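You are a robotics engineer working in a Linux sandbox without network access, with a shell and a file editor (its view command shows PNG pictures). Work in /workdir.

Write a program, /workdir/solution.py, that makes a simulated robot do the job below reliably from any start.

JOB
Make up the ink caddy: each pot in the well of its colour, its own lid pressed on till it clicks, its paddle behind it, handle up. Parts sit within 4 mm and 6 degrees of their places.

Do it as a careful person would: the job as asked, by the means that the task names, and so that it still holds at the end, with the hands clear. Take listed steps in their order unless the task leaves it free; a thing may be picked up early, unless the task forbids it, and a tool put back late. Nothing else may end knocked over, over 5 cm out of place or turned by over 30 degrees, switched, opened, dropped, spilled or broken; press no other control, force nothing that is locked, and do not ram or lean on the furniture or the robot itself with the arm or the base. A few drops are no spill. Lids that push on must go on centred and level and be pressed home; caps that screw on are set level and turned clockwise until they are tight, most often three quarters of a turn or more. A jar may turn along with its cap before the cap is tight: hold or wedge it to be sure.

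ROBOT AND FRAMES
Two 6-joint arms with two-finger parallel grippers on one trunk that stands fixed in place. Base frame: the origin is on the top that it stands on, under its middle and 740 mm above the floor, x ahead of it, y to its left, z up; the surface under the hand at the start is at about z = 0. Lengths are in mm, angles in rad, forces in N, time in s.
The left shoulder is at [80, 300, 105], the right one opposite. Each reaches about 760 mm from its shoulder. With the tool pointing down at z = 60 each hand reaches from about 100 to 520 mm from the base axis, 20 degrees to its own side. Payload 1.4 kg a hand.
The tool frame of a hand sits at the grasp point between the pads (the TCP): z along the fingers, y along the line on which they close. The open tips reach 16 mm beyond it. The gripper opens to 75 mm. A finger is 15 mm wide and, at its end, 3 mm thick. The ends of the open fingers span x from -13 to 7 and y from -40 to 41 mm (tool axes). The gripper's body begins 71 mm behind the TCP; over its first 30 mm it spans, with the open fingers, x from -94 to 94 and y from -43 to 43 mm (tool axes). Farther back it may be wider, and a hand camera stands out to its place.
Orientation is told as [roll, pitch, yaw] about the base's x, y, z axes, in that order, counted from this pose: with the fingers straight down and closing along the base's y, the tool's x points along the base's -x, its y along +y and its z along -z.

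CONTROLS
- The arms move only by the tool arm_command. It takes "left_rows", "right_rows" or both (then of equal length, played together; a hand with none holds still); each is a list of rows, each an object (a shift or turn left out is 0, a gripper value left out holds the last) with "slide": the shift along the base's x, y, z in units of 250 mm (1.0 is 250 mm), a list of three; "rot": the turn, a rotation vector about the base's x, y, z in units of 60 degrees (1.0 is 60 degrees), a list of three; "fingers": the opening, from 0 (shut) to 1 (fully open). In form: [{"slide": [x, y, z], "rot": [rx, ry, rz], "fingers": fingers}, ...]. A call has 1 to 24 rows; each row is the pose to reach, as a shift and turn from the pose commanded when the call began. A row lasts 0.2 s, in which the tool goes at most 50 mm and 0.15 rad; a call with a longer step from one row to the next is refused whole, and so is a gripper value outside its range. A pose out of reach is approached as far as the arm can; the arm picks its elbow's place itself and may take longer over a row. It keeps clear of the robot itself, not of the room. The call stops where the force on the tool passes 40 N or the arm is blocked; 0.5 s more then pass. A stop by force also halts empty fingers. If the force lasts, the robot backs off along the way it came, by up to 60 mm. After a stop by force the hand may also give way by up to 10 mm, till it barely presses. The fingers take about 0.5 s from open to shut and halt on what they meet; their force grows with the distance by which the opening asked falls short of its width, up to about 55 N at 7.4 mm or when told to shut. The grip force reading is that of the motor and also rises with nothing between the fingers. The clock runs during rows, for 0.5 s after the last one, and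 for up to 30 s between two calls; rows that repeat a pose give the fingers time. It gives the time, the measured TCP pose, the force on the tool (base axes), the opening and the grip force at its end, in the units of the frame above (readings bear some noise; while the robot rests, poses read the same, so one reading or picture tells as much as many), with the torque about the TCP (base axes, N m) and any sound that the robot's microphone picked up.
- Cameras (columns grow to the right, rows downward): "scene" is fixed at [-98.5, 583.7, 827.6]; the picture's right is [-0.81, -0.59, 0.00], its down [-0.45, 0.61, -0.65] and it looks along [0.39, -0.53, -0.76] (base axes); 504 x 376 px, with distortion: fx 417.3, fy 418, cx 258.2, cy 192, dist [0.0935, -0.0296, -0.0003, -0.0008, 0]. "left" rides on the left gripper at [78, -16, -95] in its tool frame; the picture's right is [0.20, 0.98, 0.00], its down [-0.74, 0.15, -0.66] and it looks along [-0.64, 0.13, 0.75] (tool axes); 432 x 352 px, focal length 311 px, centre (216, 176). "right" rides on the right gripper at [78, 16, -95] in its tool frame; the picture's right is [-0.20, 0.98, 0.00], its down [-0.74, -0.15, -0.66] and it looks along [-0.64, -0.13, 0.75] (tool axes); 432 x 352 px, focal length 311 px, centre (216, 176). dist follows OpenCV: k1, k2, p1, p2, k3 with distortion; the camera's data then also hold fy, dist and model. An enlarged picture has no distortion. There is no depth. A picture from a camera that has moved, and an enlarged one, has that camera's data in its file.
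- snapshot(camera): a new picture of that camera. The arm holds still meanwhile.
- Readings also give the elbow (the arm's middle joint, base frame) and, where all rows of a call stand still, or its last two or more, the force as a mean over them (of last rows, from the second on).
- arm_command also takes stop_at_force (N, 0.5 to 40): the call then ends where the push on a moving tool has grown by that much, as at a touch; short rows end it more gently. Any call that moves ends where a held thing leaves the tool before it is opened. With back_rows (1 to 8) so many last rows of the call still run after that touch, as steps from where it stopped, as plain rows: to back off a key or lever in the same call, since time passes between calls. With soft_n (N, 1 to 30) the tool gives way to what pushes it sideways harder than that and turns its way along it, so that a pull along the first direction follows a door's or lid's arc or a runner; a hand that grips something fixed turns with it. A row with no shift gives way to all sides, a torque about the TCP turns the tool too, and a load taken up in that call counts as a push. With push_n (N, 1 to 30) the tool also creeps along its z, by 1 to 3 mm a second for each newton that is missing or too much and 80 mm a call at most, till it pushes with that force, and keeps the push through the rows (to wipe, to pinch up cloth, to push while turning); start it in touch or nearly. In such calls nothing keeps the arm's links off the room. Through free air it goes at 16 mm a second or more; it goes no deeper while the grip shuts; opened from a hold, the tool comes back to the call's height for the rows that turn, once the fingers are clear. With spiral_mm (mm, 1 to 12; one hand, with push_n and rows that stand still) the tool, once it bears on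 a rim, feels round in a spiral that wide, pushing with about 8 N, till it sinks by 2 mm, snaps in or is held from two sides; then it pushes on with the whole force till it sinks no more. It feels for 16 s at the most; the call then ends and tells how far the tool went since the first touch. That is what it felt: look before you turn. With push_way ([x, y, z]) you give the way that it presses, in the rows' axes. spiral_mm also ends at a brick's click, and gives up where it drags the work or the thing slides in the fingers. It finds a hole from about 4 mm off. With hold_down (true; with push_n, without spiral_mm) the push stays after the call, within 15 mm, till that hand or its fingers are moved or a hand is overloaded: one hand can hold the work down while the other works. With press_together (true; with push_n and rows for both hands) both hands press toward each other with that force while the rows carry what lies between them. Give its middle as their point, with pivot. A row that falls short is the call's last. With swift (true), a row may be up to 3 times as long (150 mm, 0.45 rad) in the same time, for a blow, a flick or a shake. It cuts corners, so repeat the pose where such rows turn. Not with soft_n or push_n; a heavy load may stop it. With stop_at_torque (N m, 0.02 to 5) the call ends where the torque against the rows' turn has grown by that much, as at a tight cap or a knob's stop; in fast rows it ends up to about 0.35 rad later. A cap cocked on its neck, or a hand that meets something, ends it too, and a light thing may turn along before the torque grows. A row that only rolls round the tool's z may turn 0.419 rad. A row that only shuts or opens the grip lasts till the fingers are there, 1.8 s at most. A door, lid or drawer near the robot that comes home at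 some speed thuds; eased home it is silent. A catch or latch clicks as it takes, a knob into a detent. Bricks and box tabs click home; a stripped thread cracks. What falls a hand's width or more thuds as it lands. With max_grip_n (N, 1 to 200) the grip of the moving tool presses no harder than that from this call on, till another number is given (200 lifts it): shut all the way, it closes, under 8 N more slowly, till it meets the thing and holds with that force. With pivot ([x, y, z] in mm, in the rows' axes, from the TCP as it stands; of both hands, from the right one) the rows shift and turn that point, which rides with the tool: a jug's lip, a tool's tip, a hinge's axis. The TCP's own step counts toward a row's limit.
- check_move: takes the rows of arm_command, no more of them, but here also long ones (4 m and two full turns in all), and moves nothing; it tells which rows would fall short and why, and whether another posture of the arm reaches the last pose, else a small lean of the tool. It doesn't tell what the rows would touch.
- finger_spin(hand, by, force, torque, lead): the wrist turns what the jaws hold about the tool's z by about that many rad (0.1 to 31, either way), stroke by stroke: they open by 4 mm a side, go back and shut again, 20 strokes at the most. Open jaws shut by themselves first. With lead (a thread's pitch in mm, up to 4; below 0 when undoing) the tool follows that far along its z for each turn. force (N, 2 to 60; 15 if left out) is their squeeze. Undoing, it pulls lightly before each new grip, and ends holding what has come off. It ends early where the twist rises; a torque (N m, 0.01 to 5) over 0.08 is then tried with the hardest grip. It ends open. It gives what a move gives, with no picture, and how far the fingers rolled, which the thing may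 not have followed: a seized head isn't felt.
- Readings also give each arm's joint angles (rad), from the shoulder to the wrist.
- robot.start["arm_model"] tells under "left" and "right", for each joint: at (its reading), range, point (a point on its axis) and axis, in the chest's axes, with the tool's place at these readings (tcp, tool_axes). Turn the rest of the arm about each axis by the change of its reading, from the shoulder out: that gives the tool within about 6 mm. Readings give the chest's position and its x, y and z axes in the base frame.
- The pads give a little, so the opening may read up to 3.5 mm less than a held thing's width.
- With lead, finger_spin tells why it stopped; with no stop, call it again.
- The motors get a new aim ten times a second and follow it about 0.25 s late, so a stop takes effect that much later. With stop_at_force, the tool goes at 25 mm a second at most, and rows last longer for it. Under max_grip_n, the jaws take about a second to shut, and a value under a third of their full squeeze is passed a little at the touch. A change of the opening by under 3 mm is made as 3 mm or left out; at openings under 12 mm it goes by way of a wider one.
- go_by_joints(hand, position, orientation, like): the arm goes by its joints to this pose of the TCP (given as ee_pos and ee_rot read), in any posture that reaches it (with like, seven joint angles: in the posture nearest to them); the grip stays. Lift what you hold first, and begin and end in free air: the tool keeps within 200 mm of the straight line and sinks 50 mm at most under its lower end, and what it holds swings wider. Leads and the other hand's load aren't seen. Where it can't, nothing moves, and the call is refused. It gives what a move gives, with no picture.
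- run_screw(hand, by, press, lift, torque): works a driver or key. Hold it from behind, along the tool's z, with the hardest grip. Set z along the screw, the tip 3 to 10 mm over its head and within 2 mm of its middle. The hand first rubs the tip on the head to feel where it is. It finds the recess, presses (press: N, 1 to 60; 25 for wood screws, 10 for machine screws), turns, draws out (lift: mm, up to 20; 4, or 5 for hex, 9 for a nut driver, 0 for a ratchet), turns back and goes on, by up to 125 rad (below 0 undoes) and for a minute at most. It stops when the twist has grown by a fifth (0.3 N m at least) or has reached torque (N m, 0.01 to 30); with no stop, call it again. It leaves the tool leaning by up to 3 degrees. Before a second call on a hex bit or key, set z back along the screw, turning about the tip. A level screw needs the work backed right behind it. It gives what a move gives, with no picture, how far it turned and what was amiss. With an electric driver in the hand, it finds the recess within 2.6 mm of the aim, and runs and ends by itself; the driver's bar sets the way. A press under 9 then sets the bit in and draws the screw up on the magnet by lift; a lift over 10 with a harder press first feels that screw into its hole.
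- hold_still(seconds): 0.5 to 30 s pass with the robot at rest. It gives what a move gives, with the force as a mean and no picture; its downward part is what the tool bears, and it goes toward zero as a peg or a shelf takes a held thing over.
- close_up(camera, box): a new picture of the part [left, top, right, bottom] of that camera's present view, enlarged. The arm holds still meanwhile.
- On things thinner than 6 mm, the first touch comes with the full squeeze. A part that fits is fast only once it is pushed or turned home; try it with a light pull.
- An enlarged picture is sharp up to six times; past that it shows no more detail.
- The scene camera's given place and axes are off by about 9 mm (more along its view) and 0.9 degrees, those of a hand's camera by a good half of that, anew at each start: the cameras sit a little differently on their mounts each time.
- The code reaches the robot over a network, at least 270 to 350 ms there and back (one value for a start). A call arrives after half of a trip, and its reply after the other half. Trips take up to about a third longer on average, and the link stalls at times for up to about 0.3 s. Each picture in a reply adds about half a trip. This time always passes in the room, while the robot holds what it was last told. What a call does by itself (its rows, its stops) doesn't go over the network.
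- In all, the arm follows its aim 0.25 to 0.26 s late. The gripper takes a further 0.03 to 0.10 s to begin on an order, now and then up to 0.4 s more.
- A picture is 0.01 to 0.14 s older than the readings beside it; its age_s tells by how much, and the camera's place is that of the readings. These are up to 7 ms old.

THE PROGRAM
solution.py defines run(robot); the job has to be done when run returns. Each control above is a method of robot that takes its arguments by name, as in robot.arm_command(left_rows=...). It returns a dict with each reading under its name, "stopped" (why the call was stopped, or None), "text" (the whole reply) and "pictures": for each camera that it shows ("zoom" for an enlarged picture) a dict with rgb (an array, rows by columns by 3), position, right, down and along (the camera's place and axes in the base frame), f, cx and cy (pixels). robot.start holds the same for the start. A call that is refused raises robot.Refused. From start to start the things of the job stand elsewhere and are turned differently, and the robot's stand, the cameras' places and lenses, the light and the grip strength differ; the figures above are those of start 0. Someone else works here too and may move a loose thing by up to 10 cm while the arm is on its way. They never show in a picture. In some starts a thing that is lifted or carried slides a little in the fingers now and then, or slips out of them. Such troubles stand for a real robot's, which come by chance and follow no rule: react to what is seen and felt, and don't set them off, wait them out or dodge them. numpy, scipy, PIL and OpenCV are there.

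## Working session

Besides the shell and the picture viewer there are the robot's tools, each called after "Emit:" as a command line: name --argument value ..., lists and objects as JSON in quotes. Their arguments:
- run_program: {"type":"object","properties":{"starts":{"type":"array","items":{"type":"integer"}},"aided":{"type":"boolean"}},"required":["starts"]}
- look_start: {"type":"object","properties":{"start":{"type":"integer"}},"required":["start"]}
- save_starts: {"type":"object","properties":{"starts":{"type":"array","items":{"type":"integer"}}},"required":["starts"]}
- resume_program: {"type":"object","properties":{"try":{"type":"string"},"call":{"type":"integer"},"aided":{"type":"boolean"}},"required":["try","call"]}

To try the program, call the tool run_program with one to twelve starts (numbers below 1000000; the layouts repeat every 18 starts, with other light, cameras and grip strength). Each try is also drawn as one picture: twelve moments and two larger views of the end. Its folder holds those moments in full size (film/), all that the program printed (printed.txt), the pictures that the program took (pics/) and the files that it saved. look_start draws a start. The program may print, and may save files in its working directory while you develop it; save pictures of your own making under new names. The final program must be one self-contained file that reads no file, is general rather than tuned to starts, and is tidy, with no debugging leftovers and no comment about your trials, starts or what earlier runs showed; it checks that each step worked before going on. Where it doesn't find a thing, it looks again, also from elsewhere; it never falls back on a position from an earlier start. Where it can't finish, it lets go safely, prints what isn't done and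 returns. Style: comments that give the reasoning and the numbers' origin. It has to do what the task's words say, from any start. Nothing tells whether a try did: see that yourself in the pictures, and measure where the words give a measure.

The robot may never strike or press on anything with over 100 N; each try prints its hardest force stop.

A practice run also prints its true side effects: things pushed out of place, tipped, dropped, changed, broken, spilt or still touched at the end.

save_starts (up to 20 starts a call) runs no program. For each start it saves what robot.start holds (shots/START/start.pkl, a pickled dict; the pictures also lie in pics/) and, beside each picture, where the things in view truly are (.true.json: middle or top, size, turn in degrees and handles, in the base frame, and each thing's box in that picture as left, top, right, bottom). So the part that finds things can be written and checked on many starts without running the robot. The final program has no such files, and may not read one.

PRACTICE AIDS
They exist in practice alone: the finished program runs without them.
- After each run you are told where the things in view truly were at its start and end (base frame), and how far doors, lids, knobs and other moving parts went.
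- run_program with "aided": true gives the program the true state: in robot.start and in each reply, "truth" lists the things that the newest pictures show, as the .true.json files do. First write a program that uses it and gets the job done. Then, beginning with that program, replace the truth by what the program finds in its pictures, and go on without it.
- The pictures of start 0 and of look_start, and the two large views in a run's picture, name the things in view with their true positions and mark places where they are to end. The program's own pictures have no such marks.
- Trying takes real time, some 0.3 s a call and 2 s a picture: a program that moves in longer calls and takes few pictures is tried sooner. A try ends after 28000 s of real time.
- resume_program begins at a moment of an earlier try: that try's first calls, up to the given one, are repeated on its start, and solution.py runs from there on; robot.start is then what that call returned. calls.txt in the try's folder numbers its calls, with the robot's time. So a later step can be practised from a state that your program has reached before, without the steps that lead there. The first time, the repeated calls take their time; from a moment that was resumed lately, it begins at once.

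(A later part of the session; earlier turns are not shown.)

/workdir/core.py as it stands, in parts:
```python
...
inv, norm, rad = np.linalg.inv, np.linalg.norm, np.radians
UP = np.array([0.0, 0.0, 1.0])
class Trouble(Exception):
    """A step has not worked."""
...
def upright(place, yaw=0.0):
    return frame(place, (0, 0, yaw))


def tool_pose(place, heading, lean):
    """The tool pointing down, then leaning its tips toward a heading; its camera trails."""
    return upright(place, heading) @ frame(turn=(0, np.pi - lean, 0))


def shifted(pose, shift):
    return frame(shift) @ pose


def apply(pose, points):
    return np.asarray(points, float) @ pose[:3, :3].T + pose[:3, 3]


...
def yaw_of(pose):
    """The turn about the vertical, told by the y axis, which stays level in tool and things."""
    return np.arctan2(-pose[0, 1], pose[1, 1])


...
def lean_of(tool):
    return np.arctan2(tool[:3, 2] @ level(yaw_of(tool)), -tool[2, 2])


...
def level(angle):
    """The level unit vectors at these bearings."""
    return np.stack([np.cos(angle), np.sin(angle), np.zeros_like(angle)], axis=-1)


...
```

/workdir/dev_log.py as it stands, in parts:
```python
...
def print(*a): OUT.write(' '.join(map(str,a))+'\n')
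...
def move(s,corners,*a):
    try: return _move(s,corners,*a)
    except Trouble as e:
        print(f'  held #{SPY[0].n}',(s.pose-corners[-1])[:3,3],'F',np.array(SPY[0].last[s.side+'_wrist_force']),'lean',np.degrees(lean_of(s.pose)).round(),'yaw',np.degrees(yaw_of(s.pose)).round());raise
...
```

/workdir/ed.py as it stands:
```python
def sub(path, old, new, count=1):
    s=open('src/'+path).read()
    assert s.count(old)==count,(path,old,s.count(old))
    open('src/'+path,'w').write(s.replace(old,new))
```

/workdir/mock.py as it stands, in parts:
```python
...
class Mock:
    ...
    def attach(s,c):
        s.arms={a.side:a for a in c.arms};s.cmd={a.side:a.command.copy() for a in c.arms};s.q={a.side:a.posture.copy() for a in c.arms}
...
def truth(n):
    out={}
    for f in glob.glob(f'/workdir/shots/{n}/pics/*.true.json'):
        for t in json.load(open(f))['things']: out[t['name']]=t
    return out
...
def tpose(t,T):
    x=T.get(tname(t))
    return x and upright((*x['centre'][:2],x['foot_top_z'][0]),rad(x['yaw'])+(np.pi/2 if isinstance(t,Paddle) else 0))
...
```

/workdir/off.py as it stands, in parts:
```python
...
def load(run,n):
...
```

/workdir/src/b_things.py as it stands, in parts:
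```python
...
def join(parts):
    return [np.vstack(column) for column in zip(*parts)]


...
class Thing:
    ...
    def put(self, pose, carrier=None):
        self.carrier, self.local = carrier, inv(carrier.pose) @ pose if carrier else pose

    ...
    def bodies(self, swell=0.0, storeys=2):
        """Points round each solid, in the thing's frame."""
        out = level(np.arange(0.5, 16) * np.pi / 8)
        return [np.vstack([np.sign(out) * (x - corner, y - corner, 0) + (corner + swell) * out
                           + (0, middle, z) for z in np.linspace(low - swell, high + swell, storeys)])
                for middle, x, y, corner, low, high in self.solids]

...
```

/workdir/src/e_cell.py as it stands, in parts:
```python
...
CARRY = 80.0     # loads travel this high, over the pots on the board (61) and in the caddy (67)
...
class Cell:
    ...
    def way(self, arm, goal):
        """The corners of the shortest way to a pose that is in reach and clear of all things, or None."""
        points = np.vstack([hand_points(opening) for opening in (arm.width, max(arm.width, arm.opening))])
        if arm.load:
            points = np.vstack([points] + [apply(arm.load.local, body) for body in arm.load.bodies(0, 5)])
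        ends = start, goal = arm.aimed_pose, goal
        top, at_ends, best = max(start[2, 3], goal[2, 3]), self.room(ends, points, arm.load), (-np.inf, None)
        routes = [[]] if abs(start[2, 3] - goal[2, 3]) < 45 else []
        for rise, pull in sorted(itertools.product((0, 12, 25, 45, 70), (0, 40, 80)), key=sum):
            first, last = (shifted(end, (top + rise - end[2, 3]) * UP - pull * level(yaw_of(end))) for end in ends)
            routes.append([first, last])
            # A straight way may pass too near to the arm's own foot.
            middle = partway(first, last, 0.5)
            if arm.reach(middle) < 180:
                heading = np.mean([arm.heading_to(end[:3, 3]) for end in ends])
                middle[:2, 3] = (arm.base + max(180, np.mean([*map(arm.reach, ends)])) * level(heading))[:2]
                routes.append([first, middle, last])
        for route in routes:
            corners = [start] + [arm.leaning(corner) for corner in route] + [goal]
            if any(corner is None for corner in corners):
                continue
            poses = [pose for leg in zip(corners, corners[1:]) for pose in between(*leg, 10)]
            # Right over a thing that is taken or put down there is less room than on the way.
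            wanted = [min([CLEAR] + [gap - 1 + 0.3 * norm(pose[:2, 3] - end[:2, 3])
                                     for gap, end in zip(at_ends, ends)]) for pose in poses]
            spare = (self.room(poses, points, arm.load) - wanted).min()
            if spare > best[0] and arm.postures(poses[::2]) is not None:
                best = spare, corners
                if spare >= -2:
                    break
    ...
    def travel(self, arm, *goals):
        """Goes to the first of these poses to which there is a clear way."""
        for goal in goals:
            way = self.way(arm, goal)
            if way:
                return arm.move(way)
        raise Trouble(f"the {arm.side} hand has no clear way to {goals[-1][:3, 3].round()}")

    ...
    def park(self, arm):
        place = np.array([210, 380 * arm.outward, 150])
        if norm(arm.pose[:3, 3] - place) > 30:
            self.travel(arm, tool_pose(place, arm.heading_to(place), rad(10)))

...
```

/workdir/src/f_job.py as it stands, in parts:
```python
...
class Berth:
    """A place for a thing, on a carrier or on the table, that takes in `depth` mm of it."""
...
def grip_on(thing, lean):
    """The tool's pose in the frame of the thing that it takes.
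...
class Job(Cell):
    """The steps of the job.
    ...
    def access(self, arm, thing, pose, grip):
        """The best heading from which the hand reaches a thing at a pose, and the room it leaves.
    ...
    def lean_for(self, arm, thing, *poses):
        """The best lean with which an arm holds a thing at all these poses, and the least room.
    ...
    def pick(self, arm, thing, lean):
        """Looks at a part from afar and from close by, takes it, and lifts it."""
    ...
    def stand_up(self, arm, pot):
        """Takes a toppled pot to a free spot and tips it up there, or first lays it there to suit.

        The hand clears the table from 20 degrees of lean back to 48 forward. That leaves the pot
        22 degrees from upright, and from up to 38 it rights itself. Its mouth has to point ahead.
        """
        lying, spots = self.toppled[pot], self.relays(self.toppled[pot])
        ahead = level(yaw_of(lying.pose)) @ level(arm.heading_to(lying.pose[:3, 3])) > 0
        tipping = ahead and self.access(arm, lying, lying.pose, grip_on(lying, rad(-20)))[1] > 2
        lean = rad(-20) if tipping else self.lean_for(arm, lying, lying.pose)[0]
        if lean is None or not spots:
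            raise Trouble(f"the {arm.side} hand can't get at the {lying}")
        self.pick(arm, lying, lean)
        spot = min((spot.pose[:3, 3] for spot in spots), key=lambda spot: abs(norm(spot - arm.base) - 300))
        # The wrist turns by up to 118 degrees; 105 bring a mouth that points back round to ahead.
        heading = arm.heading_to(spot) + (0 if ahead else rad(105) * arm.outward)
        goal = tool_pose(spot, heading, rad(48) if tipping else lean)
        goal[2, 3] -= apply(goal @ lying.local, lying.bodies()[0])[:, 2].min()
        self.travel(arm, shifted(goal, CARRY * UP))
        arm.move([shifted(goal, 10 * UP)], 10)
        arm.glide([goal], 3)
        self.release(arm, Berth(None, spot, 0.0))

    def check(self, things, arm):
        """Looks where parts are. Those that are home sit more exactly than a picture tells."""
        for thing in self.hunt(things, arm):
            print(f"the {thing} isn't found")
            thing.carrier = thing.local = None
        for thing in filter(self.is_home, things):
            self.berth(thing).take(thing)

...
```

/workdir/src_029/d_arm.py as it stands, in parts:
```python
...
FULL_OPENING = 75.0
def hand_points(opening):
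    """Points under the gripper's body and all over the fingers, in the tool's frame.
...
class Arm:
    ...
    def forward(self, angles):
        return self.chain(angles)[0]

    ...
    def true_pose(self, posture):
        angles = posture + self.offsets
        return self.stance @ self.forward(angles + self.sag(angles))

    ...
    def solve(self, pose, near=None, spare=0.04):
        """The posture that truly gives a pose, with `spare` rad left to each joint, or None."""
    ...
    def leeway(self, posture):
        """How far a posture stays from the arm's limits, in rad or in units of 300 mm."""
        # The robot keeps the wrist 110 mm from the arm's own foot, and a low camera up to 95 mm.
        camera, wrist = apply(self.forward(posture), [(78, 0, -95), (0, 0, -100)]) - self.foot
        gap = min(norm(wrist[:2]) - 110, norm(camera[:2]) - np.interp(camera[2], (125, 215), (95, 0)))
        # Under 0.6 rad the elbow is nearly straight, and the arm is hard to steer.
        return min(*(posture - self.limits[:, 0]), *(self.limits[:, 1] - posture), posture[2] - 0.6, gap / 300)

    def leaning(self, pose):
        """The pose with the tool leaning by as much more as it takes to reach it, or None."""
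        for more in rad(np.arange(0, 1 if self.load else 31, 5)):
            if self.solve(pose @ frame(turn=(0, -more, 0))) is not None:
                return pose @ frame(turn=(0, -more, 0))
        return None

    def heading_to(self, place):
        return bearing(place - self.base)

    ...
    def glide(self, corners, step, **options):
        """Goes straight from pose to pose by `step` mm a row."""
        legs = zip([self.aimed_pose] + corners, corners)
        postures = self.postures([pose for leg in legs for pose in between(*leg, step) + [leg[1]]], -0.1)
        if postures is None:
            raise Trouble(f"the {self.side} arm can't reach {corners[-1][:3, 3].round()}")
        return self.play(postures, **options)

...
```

Emit:
run_program --starts '[38,40,5]'

```text
start 38: the program ran to its end; ended at 622 s after 310 calls; force stops 0; side effects: none; picture: runs/031_start38/film.png
truly, at the start (base frame, mm): ink caddy middle [309.0, -51.0, 25.0], turned -99.0 degrees; blue ink pot middle [366.0, 298.0, 35.0], turned -89.0 degrees; blue ink paddle middle [361.0, -416.0, 59.0], turned -90.0 degrees; yellow ink pot middle [245.0, 342.0, 35.0], turned -89.0 degrees; yellow ink paddle middle [361.0, -278.0, 59.0], turned -90.0 degrees; red ink pot middle [358.0, 385.0, 35.0], turned 88.0 degrees; red ink paddle middle [361.0, -370.0, 59.0], turned -90.0 degrees; white ink pot middle [352.0, 223.0, 35.0], turned -89.0 degrees; white ink paddle middle [361.0, -462.0, 59.0], turned -90.0 degrees; black ink paddle middle [361.0, -324.0, 59.0], turned -90.0 degrees; blue pot lid middle [280.0, -448.0, 16.0], turned -90.0 degrees; yellow pot lid middle [280.0, -292.0, 16.0], turned -90.0 degrees; red pot lid middle [200.0, -330.0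, 16.0], turned -90.0 degrees; white pot lid middle [280.0, -370.0, 16.0], turned -90.0 degrees; black pot lid middle [200.0, -410.0, 16.0], turned -90.0 degrees; pot board middle [291.0, 297.0, 5.0], turned -89.0 degrees
truly, at the end (base frame, mm): ink caddy middle [309.0, -51.0, 25.0], turned -99.0 degrees; blue ink pot middle [361.0, 286.0, 32.0], turned -18.0 degrees; blue ink paddle middle [361.0, -416.0, 59.0], turned -90.0 degrees; yellow ink pot middle [160.0, 0.0, 23.0], turned -58.0 degrees; yellow ink paddle middle [361.0, -278.0, 59.0], turned -90.0 degrees; red ink pot middle [357.0, 386.0, 32.0], turned 107.0 degrees; red ink paddle middle [361.0, -370.0, 59.0], turned -90.0 degrees; white ink paddle middle [361.0, -462.0, 59.0], turned -90.0 degrees; black ink pot middle [232.0, 259.0, 32.0], turned -138.0 degrees; black ink paddle middle [361.0, -324.0, 59.0], turned -90.0 degrees; blue pot lid middle [280.0, -448.0, 16.0], turned -90.0 degrees; yellow pot lid middle [280.0, -292.0, 16.0], turned -90.0 degrees; red pot lid middle [200.0, -330.0, 16.0], turned -90.0 degrees; white pot lid middle [280.0, -370.0, 16.0], turned -90.0 degrees; black pot lid middle [200.0, -410.0, 16.0], turned -90.0 degrees; lid board middle [275.0, -370.0, 19.0], turned -90.0 degrees

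start 40: the program ran to its end; ended at 539 s after 238 calls; force stops 0; side effects: none; picture: runs/031_start40/film.png
truly, at the start (base frame, mm): ink caddy middle [372.0, -2.0, 25.0], turned 85.0 degrees; blue ink pot middle [379.0, 324.0, 35.0], turned -114.0 degrees; blue ink paddle middle [396.0, -379.0, 59.0], turned -94.0 degrees; yellow ink pot middle [287.0, 413.0, 35.0], turned -114.0 degrees; yellow ink paddle middle [405.0, -241.0, 59.0], turned -94.0 degrees; red ink pot middle [395.0, 398.0, 35.0], turned -114.0 degrees; red ink paddle middle [398.0, -333.0, 59.0], turned -94.0 degrees; white ink pot middle [334.0, 261.0, 35.0], turned -114.0 degrees; white ink paddle middle [393.0, -424.0, 59.0], turned -94.0 degrees; black ink pot middle [251.0, 331.0, 35.0], turned -114.0 degrees; black ink paddle middle [402.0, -287.0, 59.0], turned -94.0 degrees; blue pot lid middle [313.0, -405.0, 16.0], turned -94.0 degrees; yellow pot lid middle [323.0, -250.0, 16.0], turned -94.0 degrees; red pot lid middle [238.0, -294.0, 16.0], turned -97.0 degrees; white pot lid middle [318.0, -327.0, 16.0], turned -94.0 degrees; black pot lid middle [232.0, -374.0, 16.0], turned 134.0 degrees
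truly, at the end (base frame, mm): ink caddy middle [318.0, -10.0, 25.0], turned 83.0 degrees; blue ink pot middle [365.0, 318.0, 31.0], turned -20.0 degrees; blue ink paddle middle [396.0, -379.0, 59.0], turned -94.0 degrees; yellow ink pot middle [276.0, 399.0, 32.0], turned -10.0 degrees; yellow ink paddle middle [405.0, -241.0, 59.0], turned -94.0 degrees; red ink pot middle [395.0, 402.0, 32.0], turned 34.0 degrees; red ink paddle middle [398.0, -333.0, 59.0], turned -94.0 degrees; white ink pot middle [146.0, 114.0, 23.0], turned -125.0 degrees; white ink paddle middle [393.0, -424.0, 59.0], turned -94.0 degrees; black ink pot middle [143.0, 8.0, 23.0], turned -57.0 degrees; black ink paddle middle [402.0, -287.0, 59.0], turned -94.0 degrees; blue pot lid middle [313.0, -405.0, 16.0], turned -94.0 degrees; yellow pot lid middle [323.0, -250.0, 16.0], turned -94.0 degrees; red pot lid middle [238.0, -294.0, 16.0], turned -97.0 degrees; white pot lid middle [318.0, -327.0, 16.0], turned -94.0 degrees; black pot lid middle [232.0, -374.0, 16.0], turned 134.0 degrees

start 5: the program ran to its end; ended at 307 s after 140 calls; force stops 0; side effects: none; picture: runs/031_start5/film.png
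truly, at the start (base frame, mm): ink caddy middle [349.0, 4.0, 25.0], turned -87.0 degrees; blue ink pot middle [395.0, 319.0, 35.0], turned -93.0 degrees; blue ink paddle middle [402.0, -378.0, 59.0], turned -92.0 degrees; yellow ink pot middle [278.0, 371.0, 35.0], turned -93.0 degrees; yellow ink paddle middle [408.0, -240.0, 59.0], turned -92.0 degrees; red ink pot middle [384.0, 395.0, 35.0], turned -93.0 degrees; red ink paddle middle [404.0, -332.0, 59.0], turned -92.0 degrees; white ink pot middle [360.0, 225.0, 35.0], turned 160.0 degrees; white ink paddle middle [401.0, -424.0, 59.0], turned -92.0 degrees; black ink pot middle [289.0, 278.0, 35.0], turned 172.0 degrees; black ink paddle middle [406.0, -286.0, 59.0], turned -92.0 degrees; blue pot lid middle [320.0, -406.0, 16.0], turned -92.0 degrees; yellow pot lid middle [326.0, -250.0, 16.0], turned -92.0 degrees; red pot lid middle [245.0, -285.0, 16.0], turned -92.0 degrees; white pot lid middle [323.0, -328.0, 16.0], turned -92.0 degrees; black pot lid middle [241.0, -365.0, 16.0], turned -92.0 degrees
truly, at the end (base frame, mm): ink caddy middle [349.0, 4.0, 25.0], turned -87.0 degrees; blue ink pot middle [395.0, 319.0, 35.0], turned -93.0 degrees; blue ink paddle middle [402.0, -378.0, 59.0], turned -92.0 degrees; yellow ink pot middle [275.0, 396.0, 32.0], turned -141.0 degrees; yellow ink paddle middle [408.0, -240.0, 59.0], turned -92.0 degrees; red ink pot middle [384.0, 395.0, 35.0], turned -93.0 degrees; red ink paddle middle [404.0, -332.0, 59.0], turned -92.0 degrees; white ink pot middle [360.0, 225.0, 35.0], turned 160.0 degrees; white ink paddle middle [401.0, -424.0, 59.0], turned -92.0 degrees; blue pot lid middle [320.0, -406.0, 16.0], turned -92.0 degrees; yellow pot lid middle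 [326.0, -250.0, 16.0], turned -92.0 degrees; red pot lid middle [245.0, -285.0, 16.0], turned -92.0 degrees; white pot lid middle [323.0, -328.0, 16.0], turned -92.0 degrees; black pot lid middle [241.0, -365.0, 16.0], turned -92.0 degrees; pot board middle [320.0, 323.0, 5.0], turned -93.0 degrees; lid board middle [318.0, -328.0, 19.0], turned -92.0 degrees
```

```bash
cd /workdir && for s in 38 40 5; do echo "#### $s"; grep -v -E "locate|settle|calib|caddy|text" runs/031_start$s/log.txt | sed 's/  */ /g' | cut -c1-130 | uniq | head -34; done
```

```text
#### 38
hunt # 33 missing [] ['blue pot [353.1 303.3 7.5] 9', 'yellow pot [232.7 345.7 9.5] 9', 'red pot [344.7 390.4 7.6] 9', 'white pot 
hunt # 66 missing [] ['blue paddle [ 354.3 -412.7 7.9] 9', 'yellow paddle [ 355.5 -274.4 9.1] 9', 'red paddle [ 348. -366.5 8.9] 9
## topple yellow pot ahead False [208.6 -14.9 0. ] -22.0
 grip #74 0.0 -> 44.1 50.0 at [233.8 343.9 47.3]
 grip #80 55.0 -> 55.0 0.1 at [205.9 -7. 55.8]
 toppled #83 toppled yellow pot [195. -2.4 0.1] tilt [-0. -0.] yaw 177.0 0.0 [43 0.40 r0.65 v1.00]
hunt # 83 missing [] []
 toppled #85 toppled yellow pot [192.6 -2.6 0.6] tilt [-0. -0.2] yaw 176.4 0.0 [119 0.77 r0.90 v1.00]
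 toppled #87 toppled yellow pot [193.2 -2.3 0.4] tilt [-0. 0.] yaw 176.6 0.0 [94 0.90 r0.99 v1.00]
 grip #90 0.0 -> 43.7 49.9 at [191.1 -3.3 31.2]
 grip #97 55.0 -> 55.0 0.1 at [149.8 1. 31.9]
 stood #98 yellow pot left lean 11.0
 toppled #101 toppled yellow pot [151.1 1.7 1.6] tilt [-0. -0.] yaw -147.6 0.0 [89 0.85 r0.69 v1.00]
hunt # 101 missing [] []
 toppled #103 toppled yellow pot [152.5 2.2 2.8] tilt [-0. 0.] yaw -147.9 0.0 [95 0.90 r1.00 v1.00]
 #104 stopped None {'left hand out of reach, approached as far as the arm can': "row 8 (row 8: the arm would meet the robot's body
 toppled #105 toppled yellow pot [152.2 1. 3.8] tilt [-0. -0.] yaw -147.7 0.0 [94 0.89 r0.81 v1.00]
 #107 stopped None {'left hand out of reach, approached as far as the arm can': "row 6 (row 6: the arm would meet the robot's body
 #108 stopped None {'left hand out of reach, approached as far as the arm can': "row 1 (row 1: the arm would meet the robot's body
 #109 stopped None {'left hand out of reach, approached as far as the arm can': "row 1 (row 1: the arm would meet the robot's body
 #110 stopped None {'left hand out of reach, approached as far as the arm can': "row 1 (row 1: the arm would meet the robot's body
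 held #110 [-0.3 -0.3 46.4] F [-0.6 1.9 0. ] lean -20.0 yaw -148.0
the left hand was held up on its way to [146. -3. 29.]
 toppled #113 toppled yellow pot [153.5 1.9 1. ] tilt [-0. -0.1] yaw -147.1 0.0 [78 0.74 r0.71 v1.00]
hunt # 113 missing [] []
 toppled #115 toppled yellow pot [152.4 1.8 2.5] tilt [-0. 0.] yaw -147.9 0.0 [94 0.89 r0.90 v1.00]
 #116 stopped None {'left hand out of reach, approached as far as the arm can': "row 8 (row 8: the arm would meet the robot's body
 #117 stopped None {'left hand out of reach, approached as far as the arm can': "row 1 (row 1: the arm would meet the robot's body
 #118 stopped None {'left hand out of reach, approached as far as the arm can': "row 1 (row 1: the arm would meet the robot's body
 toppled #119 toppled yellow pot [152.4 0.8 3.5] tilt [-0. -0.1] yaw -147.8 0.0 [102 0.95 r0.91 v1.00]
 #120 stopped None {'left hand out of reach, approached as far as the arm can': "row 1 (row 1: the arm would meet the robot's body
 #121 stopped None {'left hand out of reach, approached as far as the arm can': "row 1 (row 1: the arm would meet the robot's body
 #122 stopped None {'left hand out of reach, approached as far as the arm can': "row 1 (row 1: the arm would meet the robot's body
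 held #122 [-0.6 0.2 48.5] F [-0.5 -0.1 1.6] lean -20.0 yaw -147.0
#### 40
hunt # 43 missing [] ['blue pot [384.8 327.5 8.5] 9', 'yellow pot [294.5 417.2 9.7] 9', 'red pot [401.8 401.4 8.1] 9', 'white pot 
hunt # 70 missing [] ['blue paddle [ 406.4 -380.4 8.7] 9', 'yellow paddle [ 416.3 -240.5 9.5] 9', 'red paddle [ 411.3 -332.1 7.8] 
## topple black pot ahead False [258.4 335.3 0. ] 52.0
 grip #78 0.0 -> 44.1 53.1 at [257.6 334.6 46.9]
 grip #84 55.0 -> 54.9 0.0 at [259.7 331.8 59.7]
 toppled #87 toppled black pot [249.3 326.2 6.9] tilt [0. 0.4] yaw -129.0 9.0 [93 0.88 r0.51 v1.00]
hunt # 87 missing [] []
 toppled #89 toppled black pot [249.1 324.3 6.8] tilt [ 0. -0.1] yaw -129.5 9.0 [122 0.79 r0.92 v1.00]
 toppled #91 toppled black pot [249.3 324.4 6.5] tilt [0. 0.] yaw -129.2 9.0 [110 0.72 r0.86 v1.00]
 grip #96 0.0 -> 43.9 52.4 at [247.4 324.2 37.1]
 grip #103 55.0 -> 54.9 0.0 at [151.3 1.9 34.4]
 stood #104 black pot left lean 12.0
the left hand has no clear way to [210. 380. 150.]
## home False 104
## topple yellow pot ahead False [293.8 415.9 0. ] 79.0
 grip #110 0.0 -> 44.1 53.3 at [296. 416.8 48.9]
 grip #116 55.0 -> 55.0 0.0 at [288. 411.2 52.5]
 toppled #119 toppled yellow pot [280.9 402.1 7.2] tilt [0. 0.2] yaw -100.6 9.0 [93 0.88 r0.67 v1.00]
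hunt # 119 missing [] []
the left hand can't get at the toppled yellow pot
 toppled #121 toppled yellow pot [281.6 401. 6.7] tilt [0. 0.3] yaw -100.8 9.0 [97 0.90 r0.60 v1.00]
hunt # 121 missing [] []
the left hand can't get at the toppled yellow pot
 toppled #123 toppled yellow pot [281.2 400.5 7.1] tilt [0. 0.1] yaw -101.2 9.0 [95 0.88 r0.59 v1.00]
hunt # 123 missing [] []
the left hand can't get at the toppled yellow pot
 toppled #125 toppled yellow pot [281.4 401.5 6.5] tilt [0. 0.3] yaw -100.9 9.0 [99 0.92 r0.61 v1.00]
hunt # 125 missing [] []
the left hand can't get at the toppled yellow pot
 toppled #127 toppled yellow pot [280.8 402.4 7. ] tilt [0. 0.2] yaw -100.6 9.0 [90 0.83 r0.58 v1.00]
hunt # 127 missing [] []
the left hand can't get at the toppled yellow pot
 toppled #129 toppled yellow pot [280.8 402.6 6.8] tilt [0. 0.2] yaw -100.6 9.0 [94 0.87 r0.59 v1.00]
hunt # 129 missing [] []
#### 5
hunt # 27 missing [] ['blue pot [388.9 328.2 7.5] 9', 'yellow pot [271.6 377.9 8.9] 9', 'red pot [377.1 403.5 8.4] 9', 'white pot 
hunt # 54 missing [] ['blue paddle [ 408.5 -369.6 7.9] 9', 'yellow paddle [ 411.5 -231.2 9.6] 9', 'red paddle [ 410. -323.1 8. ] 9
## topple black pot ahead False [283.6 285.6 0. ] 47.0
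 grip #63 0.0 -> 43.9 51.6 at [286.7 283.9 49.4]
 grip #69 55.0 -> 54.7 0.0 at [281.8 282.2 55.9]
 toppled #72 toppled black pot [267.8 275.6 6.9] tilt [ 0. -0.] yaw -135.2 9.0 [91 0.86 r0.58 v1.00]
hunt # 72 missing [] []
 toppled #74 toppled black pot [268.3 274.2 7.2] tilt [-0. -0.] yaw -135.5 9.0 [121 0.79 r0.73 v1.00]
 toppled #76 toppled black pot [267.6 274.2 6.2] tilt [ 0. -0.1] yaw -135.2 9.0 [118 0.77 r0.82 v1.00]
 grip #78 0.0 -> 43.9 52.2 at [266.6 273.3 35.4]
 grip #85 55.0 -> 54.7 0.0 at [148.9 2.3 31.2]
 stood #86 black pot left lean 11.0
 toppled #89 toppled black pot [150.7 1.9 1.9] tilt [-0. -0.1] yaw -147.6 0.0 [88 0.83 r0.60 v1.00]
hunt # 89 missing [] []
 toppled #94 toppled black pot [149.6 4.4 1.9] tilt [-0. -0.2] yaw -147.7 0.0 [133 0.86 r0.78 v1.00]
 toppled #96 toppled black pot [150.5 4.3 0.9] tilt [-0. -0.1] yaw -147.7 0.0 [111 0.73 r0.75 v1.00]
 grip #98 0.0 -> 43.9 51.8 at [149.1 2.5 28.8]
 grip #105 55.0 -> 54.7 0.1 at [152.6 -0.3 28.6]
 stood #106 black pot right lean 11.0
 toppled #109 toppled black pot [153.7 -0.3 0.6] tilt [0. 0.1] yaw 150.1 0.0 [85 0.79 r0.60 v1.00]
hunt # 109 missing [] []
the right hand can't get at the toppled black pot
 toppled #111 toppled black pot [155.7 -0.8 0.2] tilt [0. 0.] yaw 149.8 0.0 [98 0.91 r0.61 v1.00]
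hunt # 111 missing [] []
the right hand can't get at the toppled black pot
 toppled #113 toppled black pot [155.8 -1.1 0.6] tilt [0. 0.1] yaw 149.5 0.0 [41 0.38 r0.23 v1.00]
hunt # 113 missing [] []
the right hand can't get at the toppled black pot
 toppled #115 toppled black pot [155.8 -0.5 0.2] tilt [0. 0.1] yaw 149.8 0.0 [68 0.63 r0.60 v1.00]
hunt # 115 missing [] []
the right hand can't get at the toppled black pot
 toppled #117 toppled black pot [154.7 0.2 -0.2] tilt [-0. 0.1] yaw 150.1 0.0 [73 0.68 r0.59 v1.00]
hunt # 117 missing [] []
the right hand can't get at the toppled black pot
```

```bash
cd /workdir && cat > e33.py <<'E'
from ed import sub
import re
s=open('src/e_cell.py').read()
a=s.index("        routes = [[]] if abs(");b=s.index("            poses = [pose for leg in zip(corners, corners[1:])")
s=s[:a]+'''
        def routes():
            if abs(start[2, 3] - goal[2, 3]) < 45:
                yield []
            for rise, pull in sorted(itertools.product((0, 12, 25, 45, 70), (0, 40, 80)), key=sum):
                first, last = (arm.leaning(shifted(end, (top + rise - end[2, 3]) * UP - pull * level(yaw_of(end))))
                               for end in ends)
                if first is not None and last is not None:
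                    yield [first, last]
                    # A straight way may pass too near to the arm's own foot or overwind its wrist.
                    middle = arm.true_pose((arm.solve(first) + arm.solve(last)) / 2)
                    yield [first, shifted(middle, (top + rise - middle[2, 3]) * UP), last]

        for route in routes():
            corners = [start, *route, goal]
'''+s[b:]
open('src/e_cell.py','w').write(s)
sub('d_arm.py','''        camera, wrist = apply(self.forward(posture), [(78, 0, -95), (0, 0, -100)]) - self.foot
        gap = min(norm(wrist[:2]) - 110, norm(camera[:2]) - np.interp(camera[2], (125, 215), (95, 0)))
''','''        # The hand has to stay 70 mm from the mast that stands at the origin.
        pose = self.forward(posture)
        camera, wrist = apply(pose, [(78, 0, -95), (0, 0, -100)]) - self.foot
        hand = apply(pose, list(itertools.product((-95, 0, 95), (-43, 0, 43), [-70])))
        gap = min(norm(wrist[:2]) - 110, norm(camera[:2]) - np.interp(camera[2], (125, 215), (95, 0)),
                  norm(hand[:, :2], axis=1).min() - 70)
''')
s=open('src/f_job.py').read()
a=s.index("        lying, spots = self.toppled[pot]");b=s.index("    def check(self")
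s=s[:a]+'''        lying = self.toppled[pot]
        ahead = level(yaw_of(lying.pose)) @ level(arm.heading_to(lying.pose[:3, 3])) > 0
        tipping = ahead and self.access(arm, lying, lying.pose, grip_on(lying, rad(-20)))[1] > 2
        lean = rad(-20) if tipping else self.lean_for(arm, lying, lying.pose)[0] or 0.0
        held, goals = inv(grip_on(lying, lean)), []
        # The wrist turns by up to 118 degrees; 105 bring a mouth that points back round to ahead.
        for x, y, turn in itertools.product((200, 180, 160), (90, 50, 120), (0, -25, 25) if ahead else (105, -105)):
            spot = np.array([x, y * arm.outward, 0])
            goal = tool_pose(spot, arm.heading_to(spot) + rad(turn), rad(48) if tipping else lean)
            goal[2, 3] -= apply(goal @ held, lying.bodies()[0])[:, 2].min()
            if arm.solve(goal) is not None and arm.solve(shifted(goal, CARRY * UP)) is not None:
                # The pot needs 30 mm to rock in, and the hand room to take it again.
                points = np.vstack([hand_points(FULL_OPENING), apply(held, lying.bodies(20)[0])])
                goals.append((min(25, self.room([goal], points, lying)[0]), goal))
        room, goal = max(goals, key=lambda goal: goal[0], default=(0, None))
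        if room < 5:
            raise Trouble(f"there is no room to set the {pot} upright")
        self.pick(arm, lying, lean)
        self.travel(arm, shifted(goal, CARRY * UP))
        arm.move([shifted(goal, 10 * UP)], 10)
        arm.glide([goal], 3)
        self.release(arm, Berth(None, (*goal[:2, 3], 0), 0.0))

'''+s[b:]
open('src/f_job.py','w').write(s)
E
python3 e33.py && python3 build.py dev_log.py dev7.py && cat > t42.py <<'E'
from mock import *
Mock.Refused=ValueError
import sys
for n in map(int,sys.argv[1:]):
  r=Mock(n);c=Job(r);r.attach(c);T=truth(n);out=[]
  for a in c.arms: a.move([a.leaning(shifted(a.pose,30*UP))])
  for t in [c.caddy]+c.parts:
    P=tpose(t,T)
    if P is not None: t.put(P);t.floor=P[2,3]
  c.sight=c.locate=c.locate_caddy=lambda *a:True;c.refresh=lambda *a:None
  for a in c.arms:
        a.view=lambda *k:None
        def grip(o,s=0,a=a,g=a.grip): g(o);a.width=max(a.width,45)
        a.grip=grip
        def read(r,a=a,g=a.read): g(r);a.width=max(a.width,a.load.width if a.load else 0)
        a.read=read
  rel=c.release;L=[]
  def release(a,b): L[:]=[a.pose.copy()];rel(a,b)
  c.release=release
  for pot in c.pots:
    if pot.local is None: continue
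    P0=pot.local;ly=c.toppled[pot];o=pot.colour[:3]
    for yaw in range(0,360,60):
        pot.local=None;ly.put(upright(P0[:3,3],rad(yaw+7*n)));ly.floor=9;a=c.left;k=''
        try:
          for go in range(4):
            ahead=level(yaw_of(ly.pose))@level(a.heading_to(ly.pose[:3,3]))>0
            c.stand_up(a,pot);c.park(a)
            if lean_of(L[0])>rad(40): k+='T';break
            k+='l';ly.put(upright(ly.pose[:3,3],yaw_of(L[0])+(0 if ahead else np.pi)))
        except Trouble as e: k+='!'+str(e)[:40];a.load=None
        o+=' '+k
    ly.local=ly.carrier=None;pot.local=P0;out.append(o)
  print(n,' | '.join(out))
E
(python3 t42.py 2 4 > /tmp/a.txt 2>&1 & python3 t42.py 5 6 > /tmp/b.txt 2>&1; wait); cat /tmp/a.txt /tmp/b.txt | cut -c1-900
```

```text
1748 lines
2 blu llll llll !the left hand has no clear way to [210.  lT lT llll | yel llll T lT lT lT llll | red llll llll !the left hand has no clear way to [210.  lT lT llll | whi llll llll lT lT lT llll | bla llll llll lT lT lT llll
4 blu llll llll lT !the left hand has no clear way to [210.  lT llll | yel llll T lT lT lT llll | red llll llll lT lT lT llll | whi llll lT lT !the left hand has no clear way to [210.  T llll | bla llll llll lT lT lT llll
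5 blu llll lT lT !the left hand has no clear way to [210.  llll llll | yel llll T lT lT lT llll | red llll T !the left hand has no clear way to [210.  lT lT llll | whi llll lT lT lT T llll | bla llll lT lT lT llll llll
6 blu llll !the left hand has no clear way to [210.  lT !the left hand has no clear way to [210.  llll llll | yel llll lT lT lT llll llll | red llll lT lT lT llll llll | whi llll lT lT !the left hand has no clear way to [210.  llll llll | bla llll lT lT lT T llll
```

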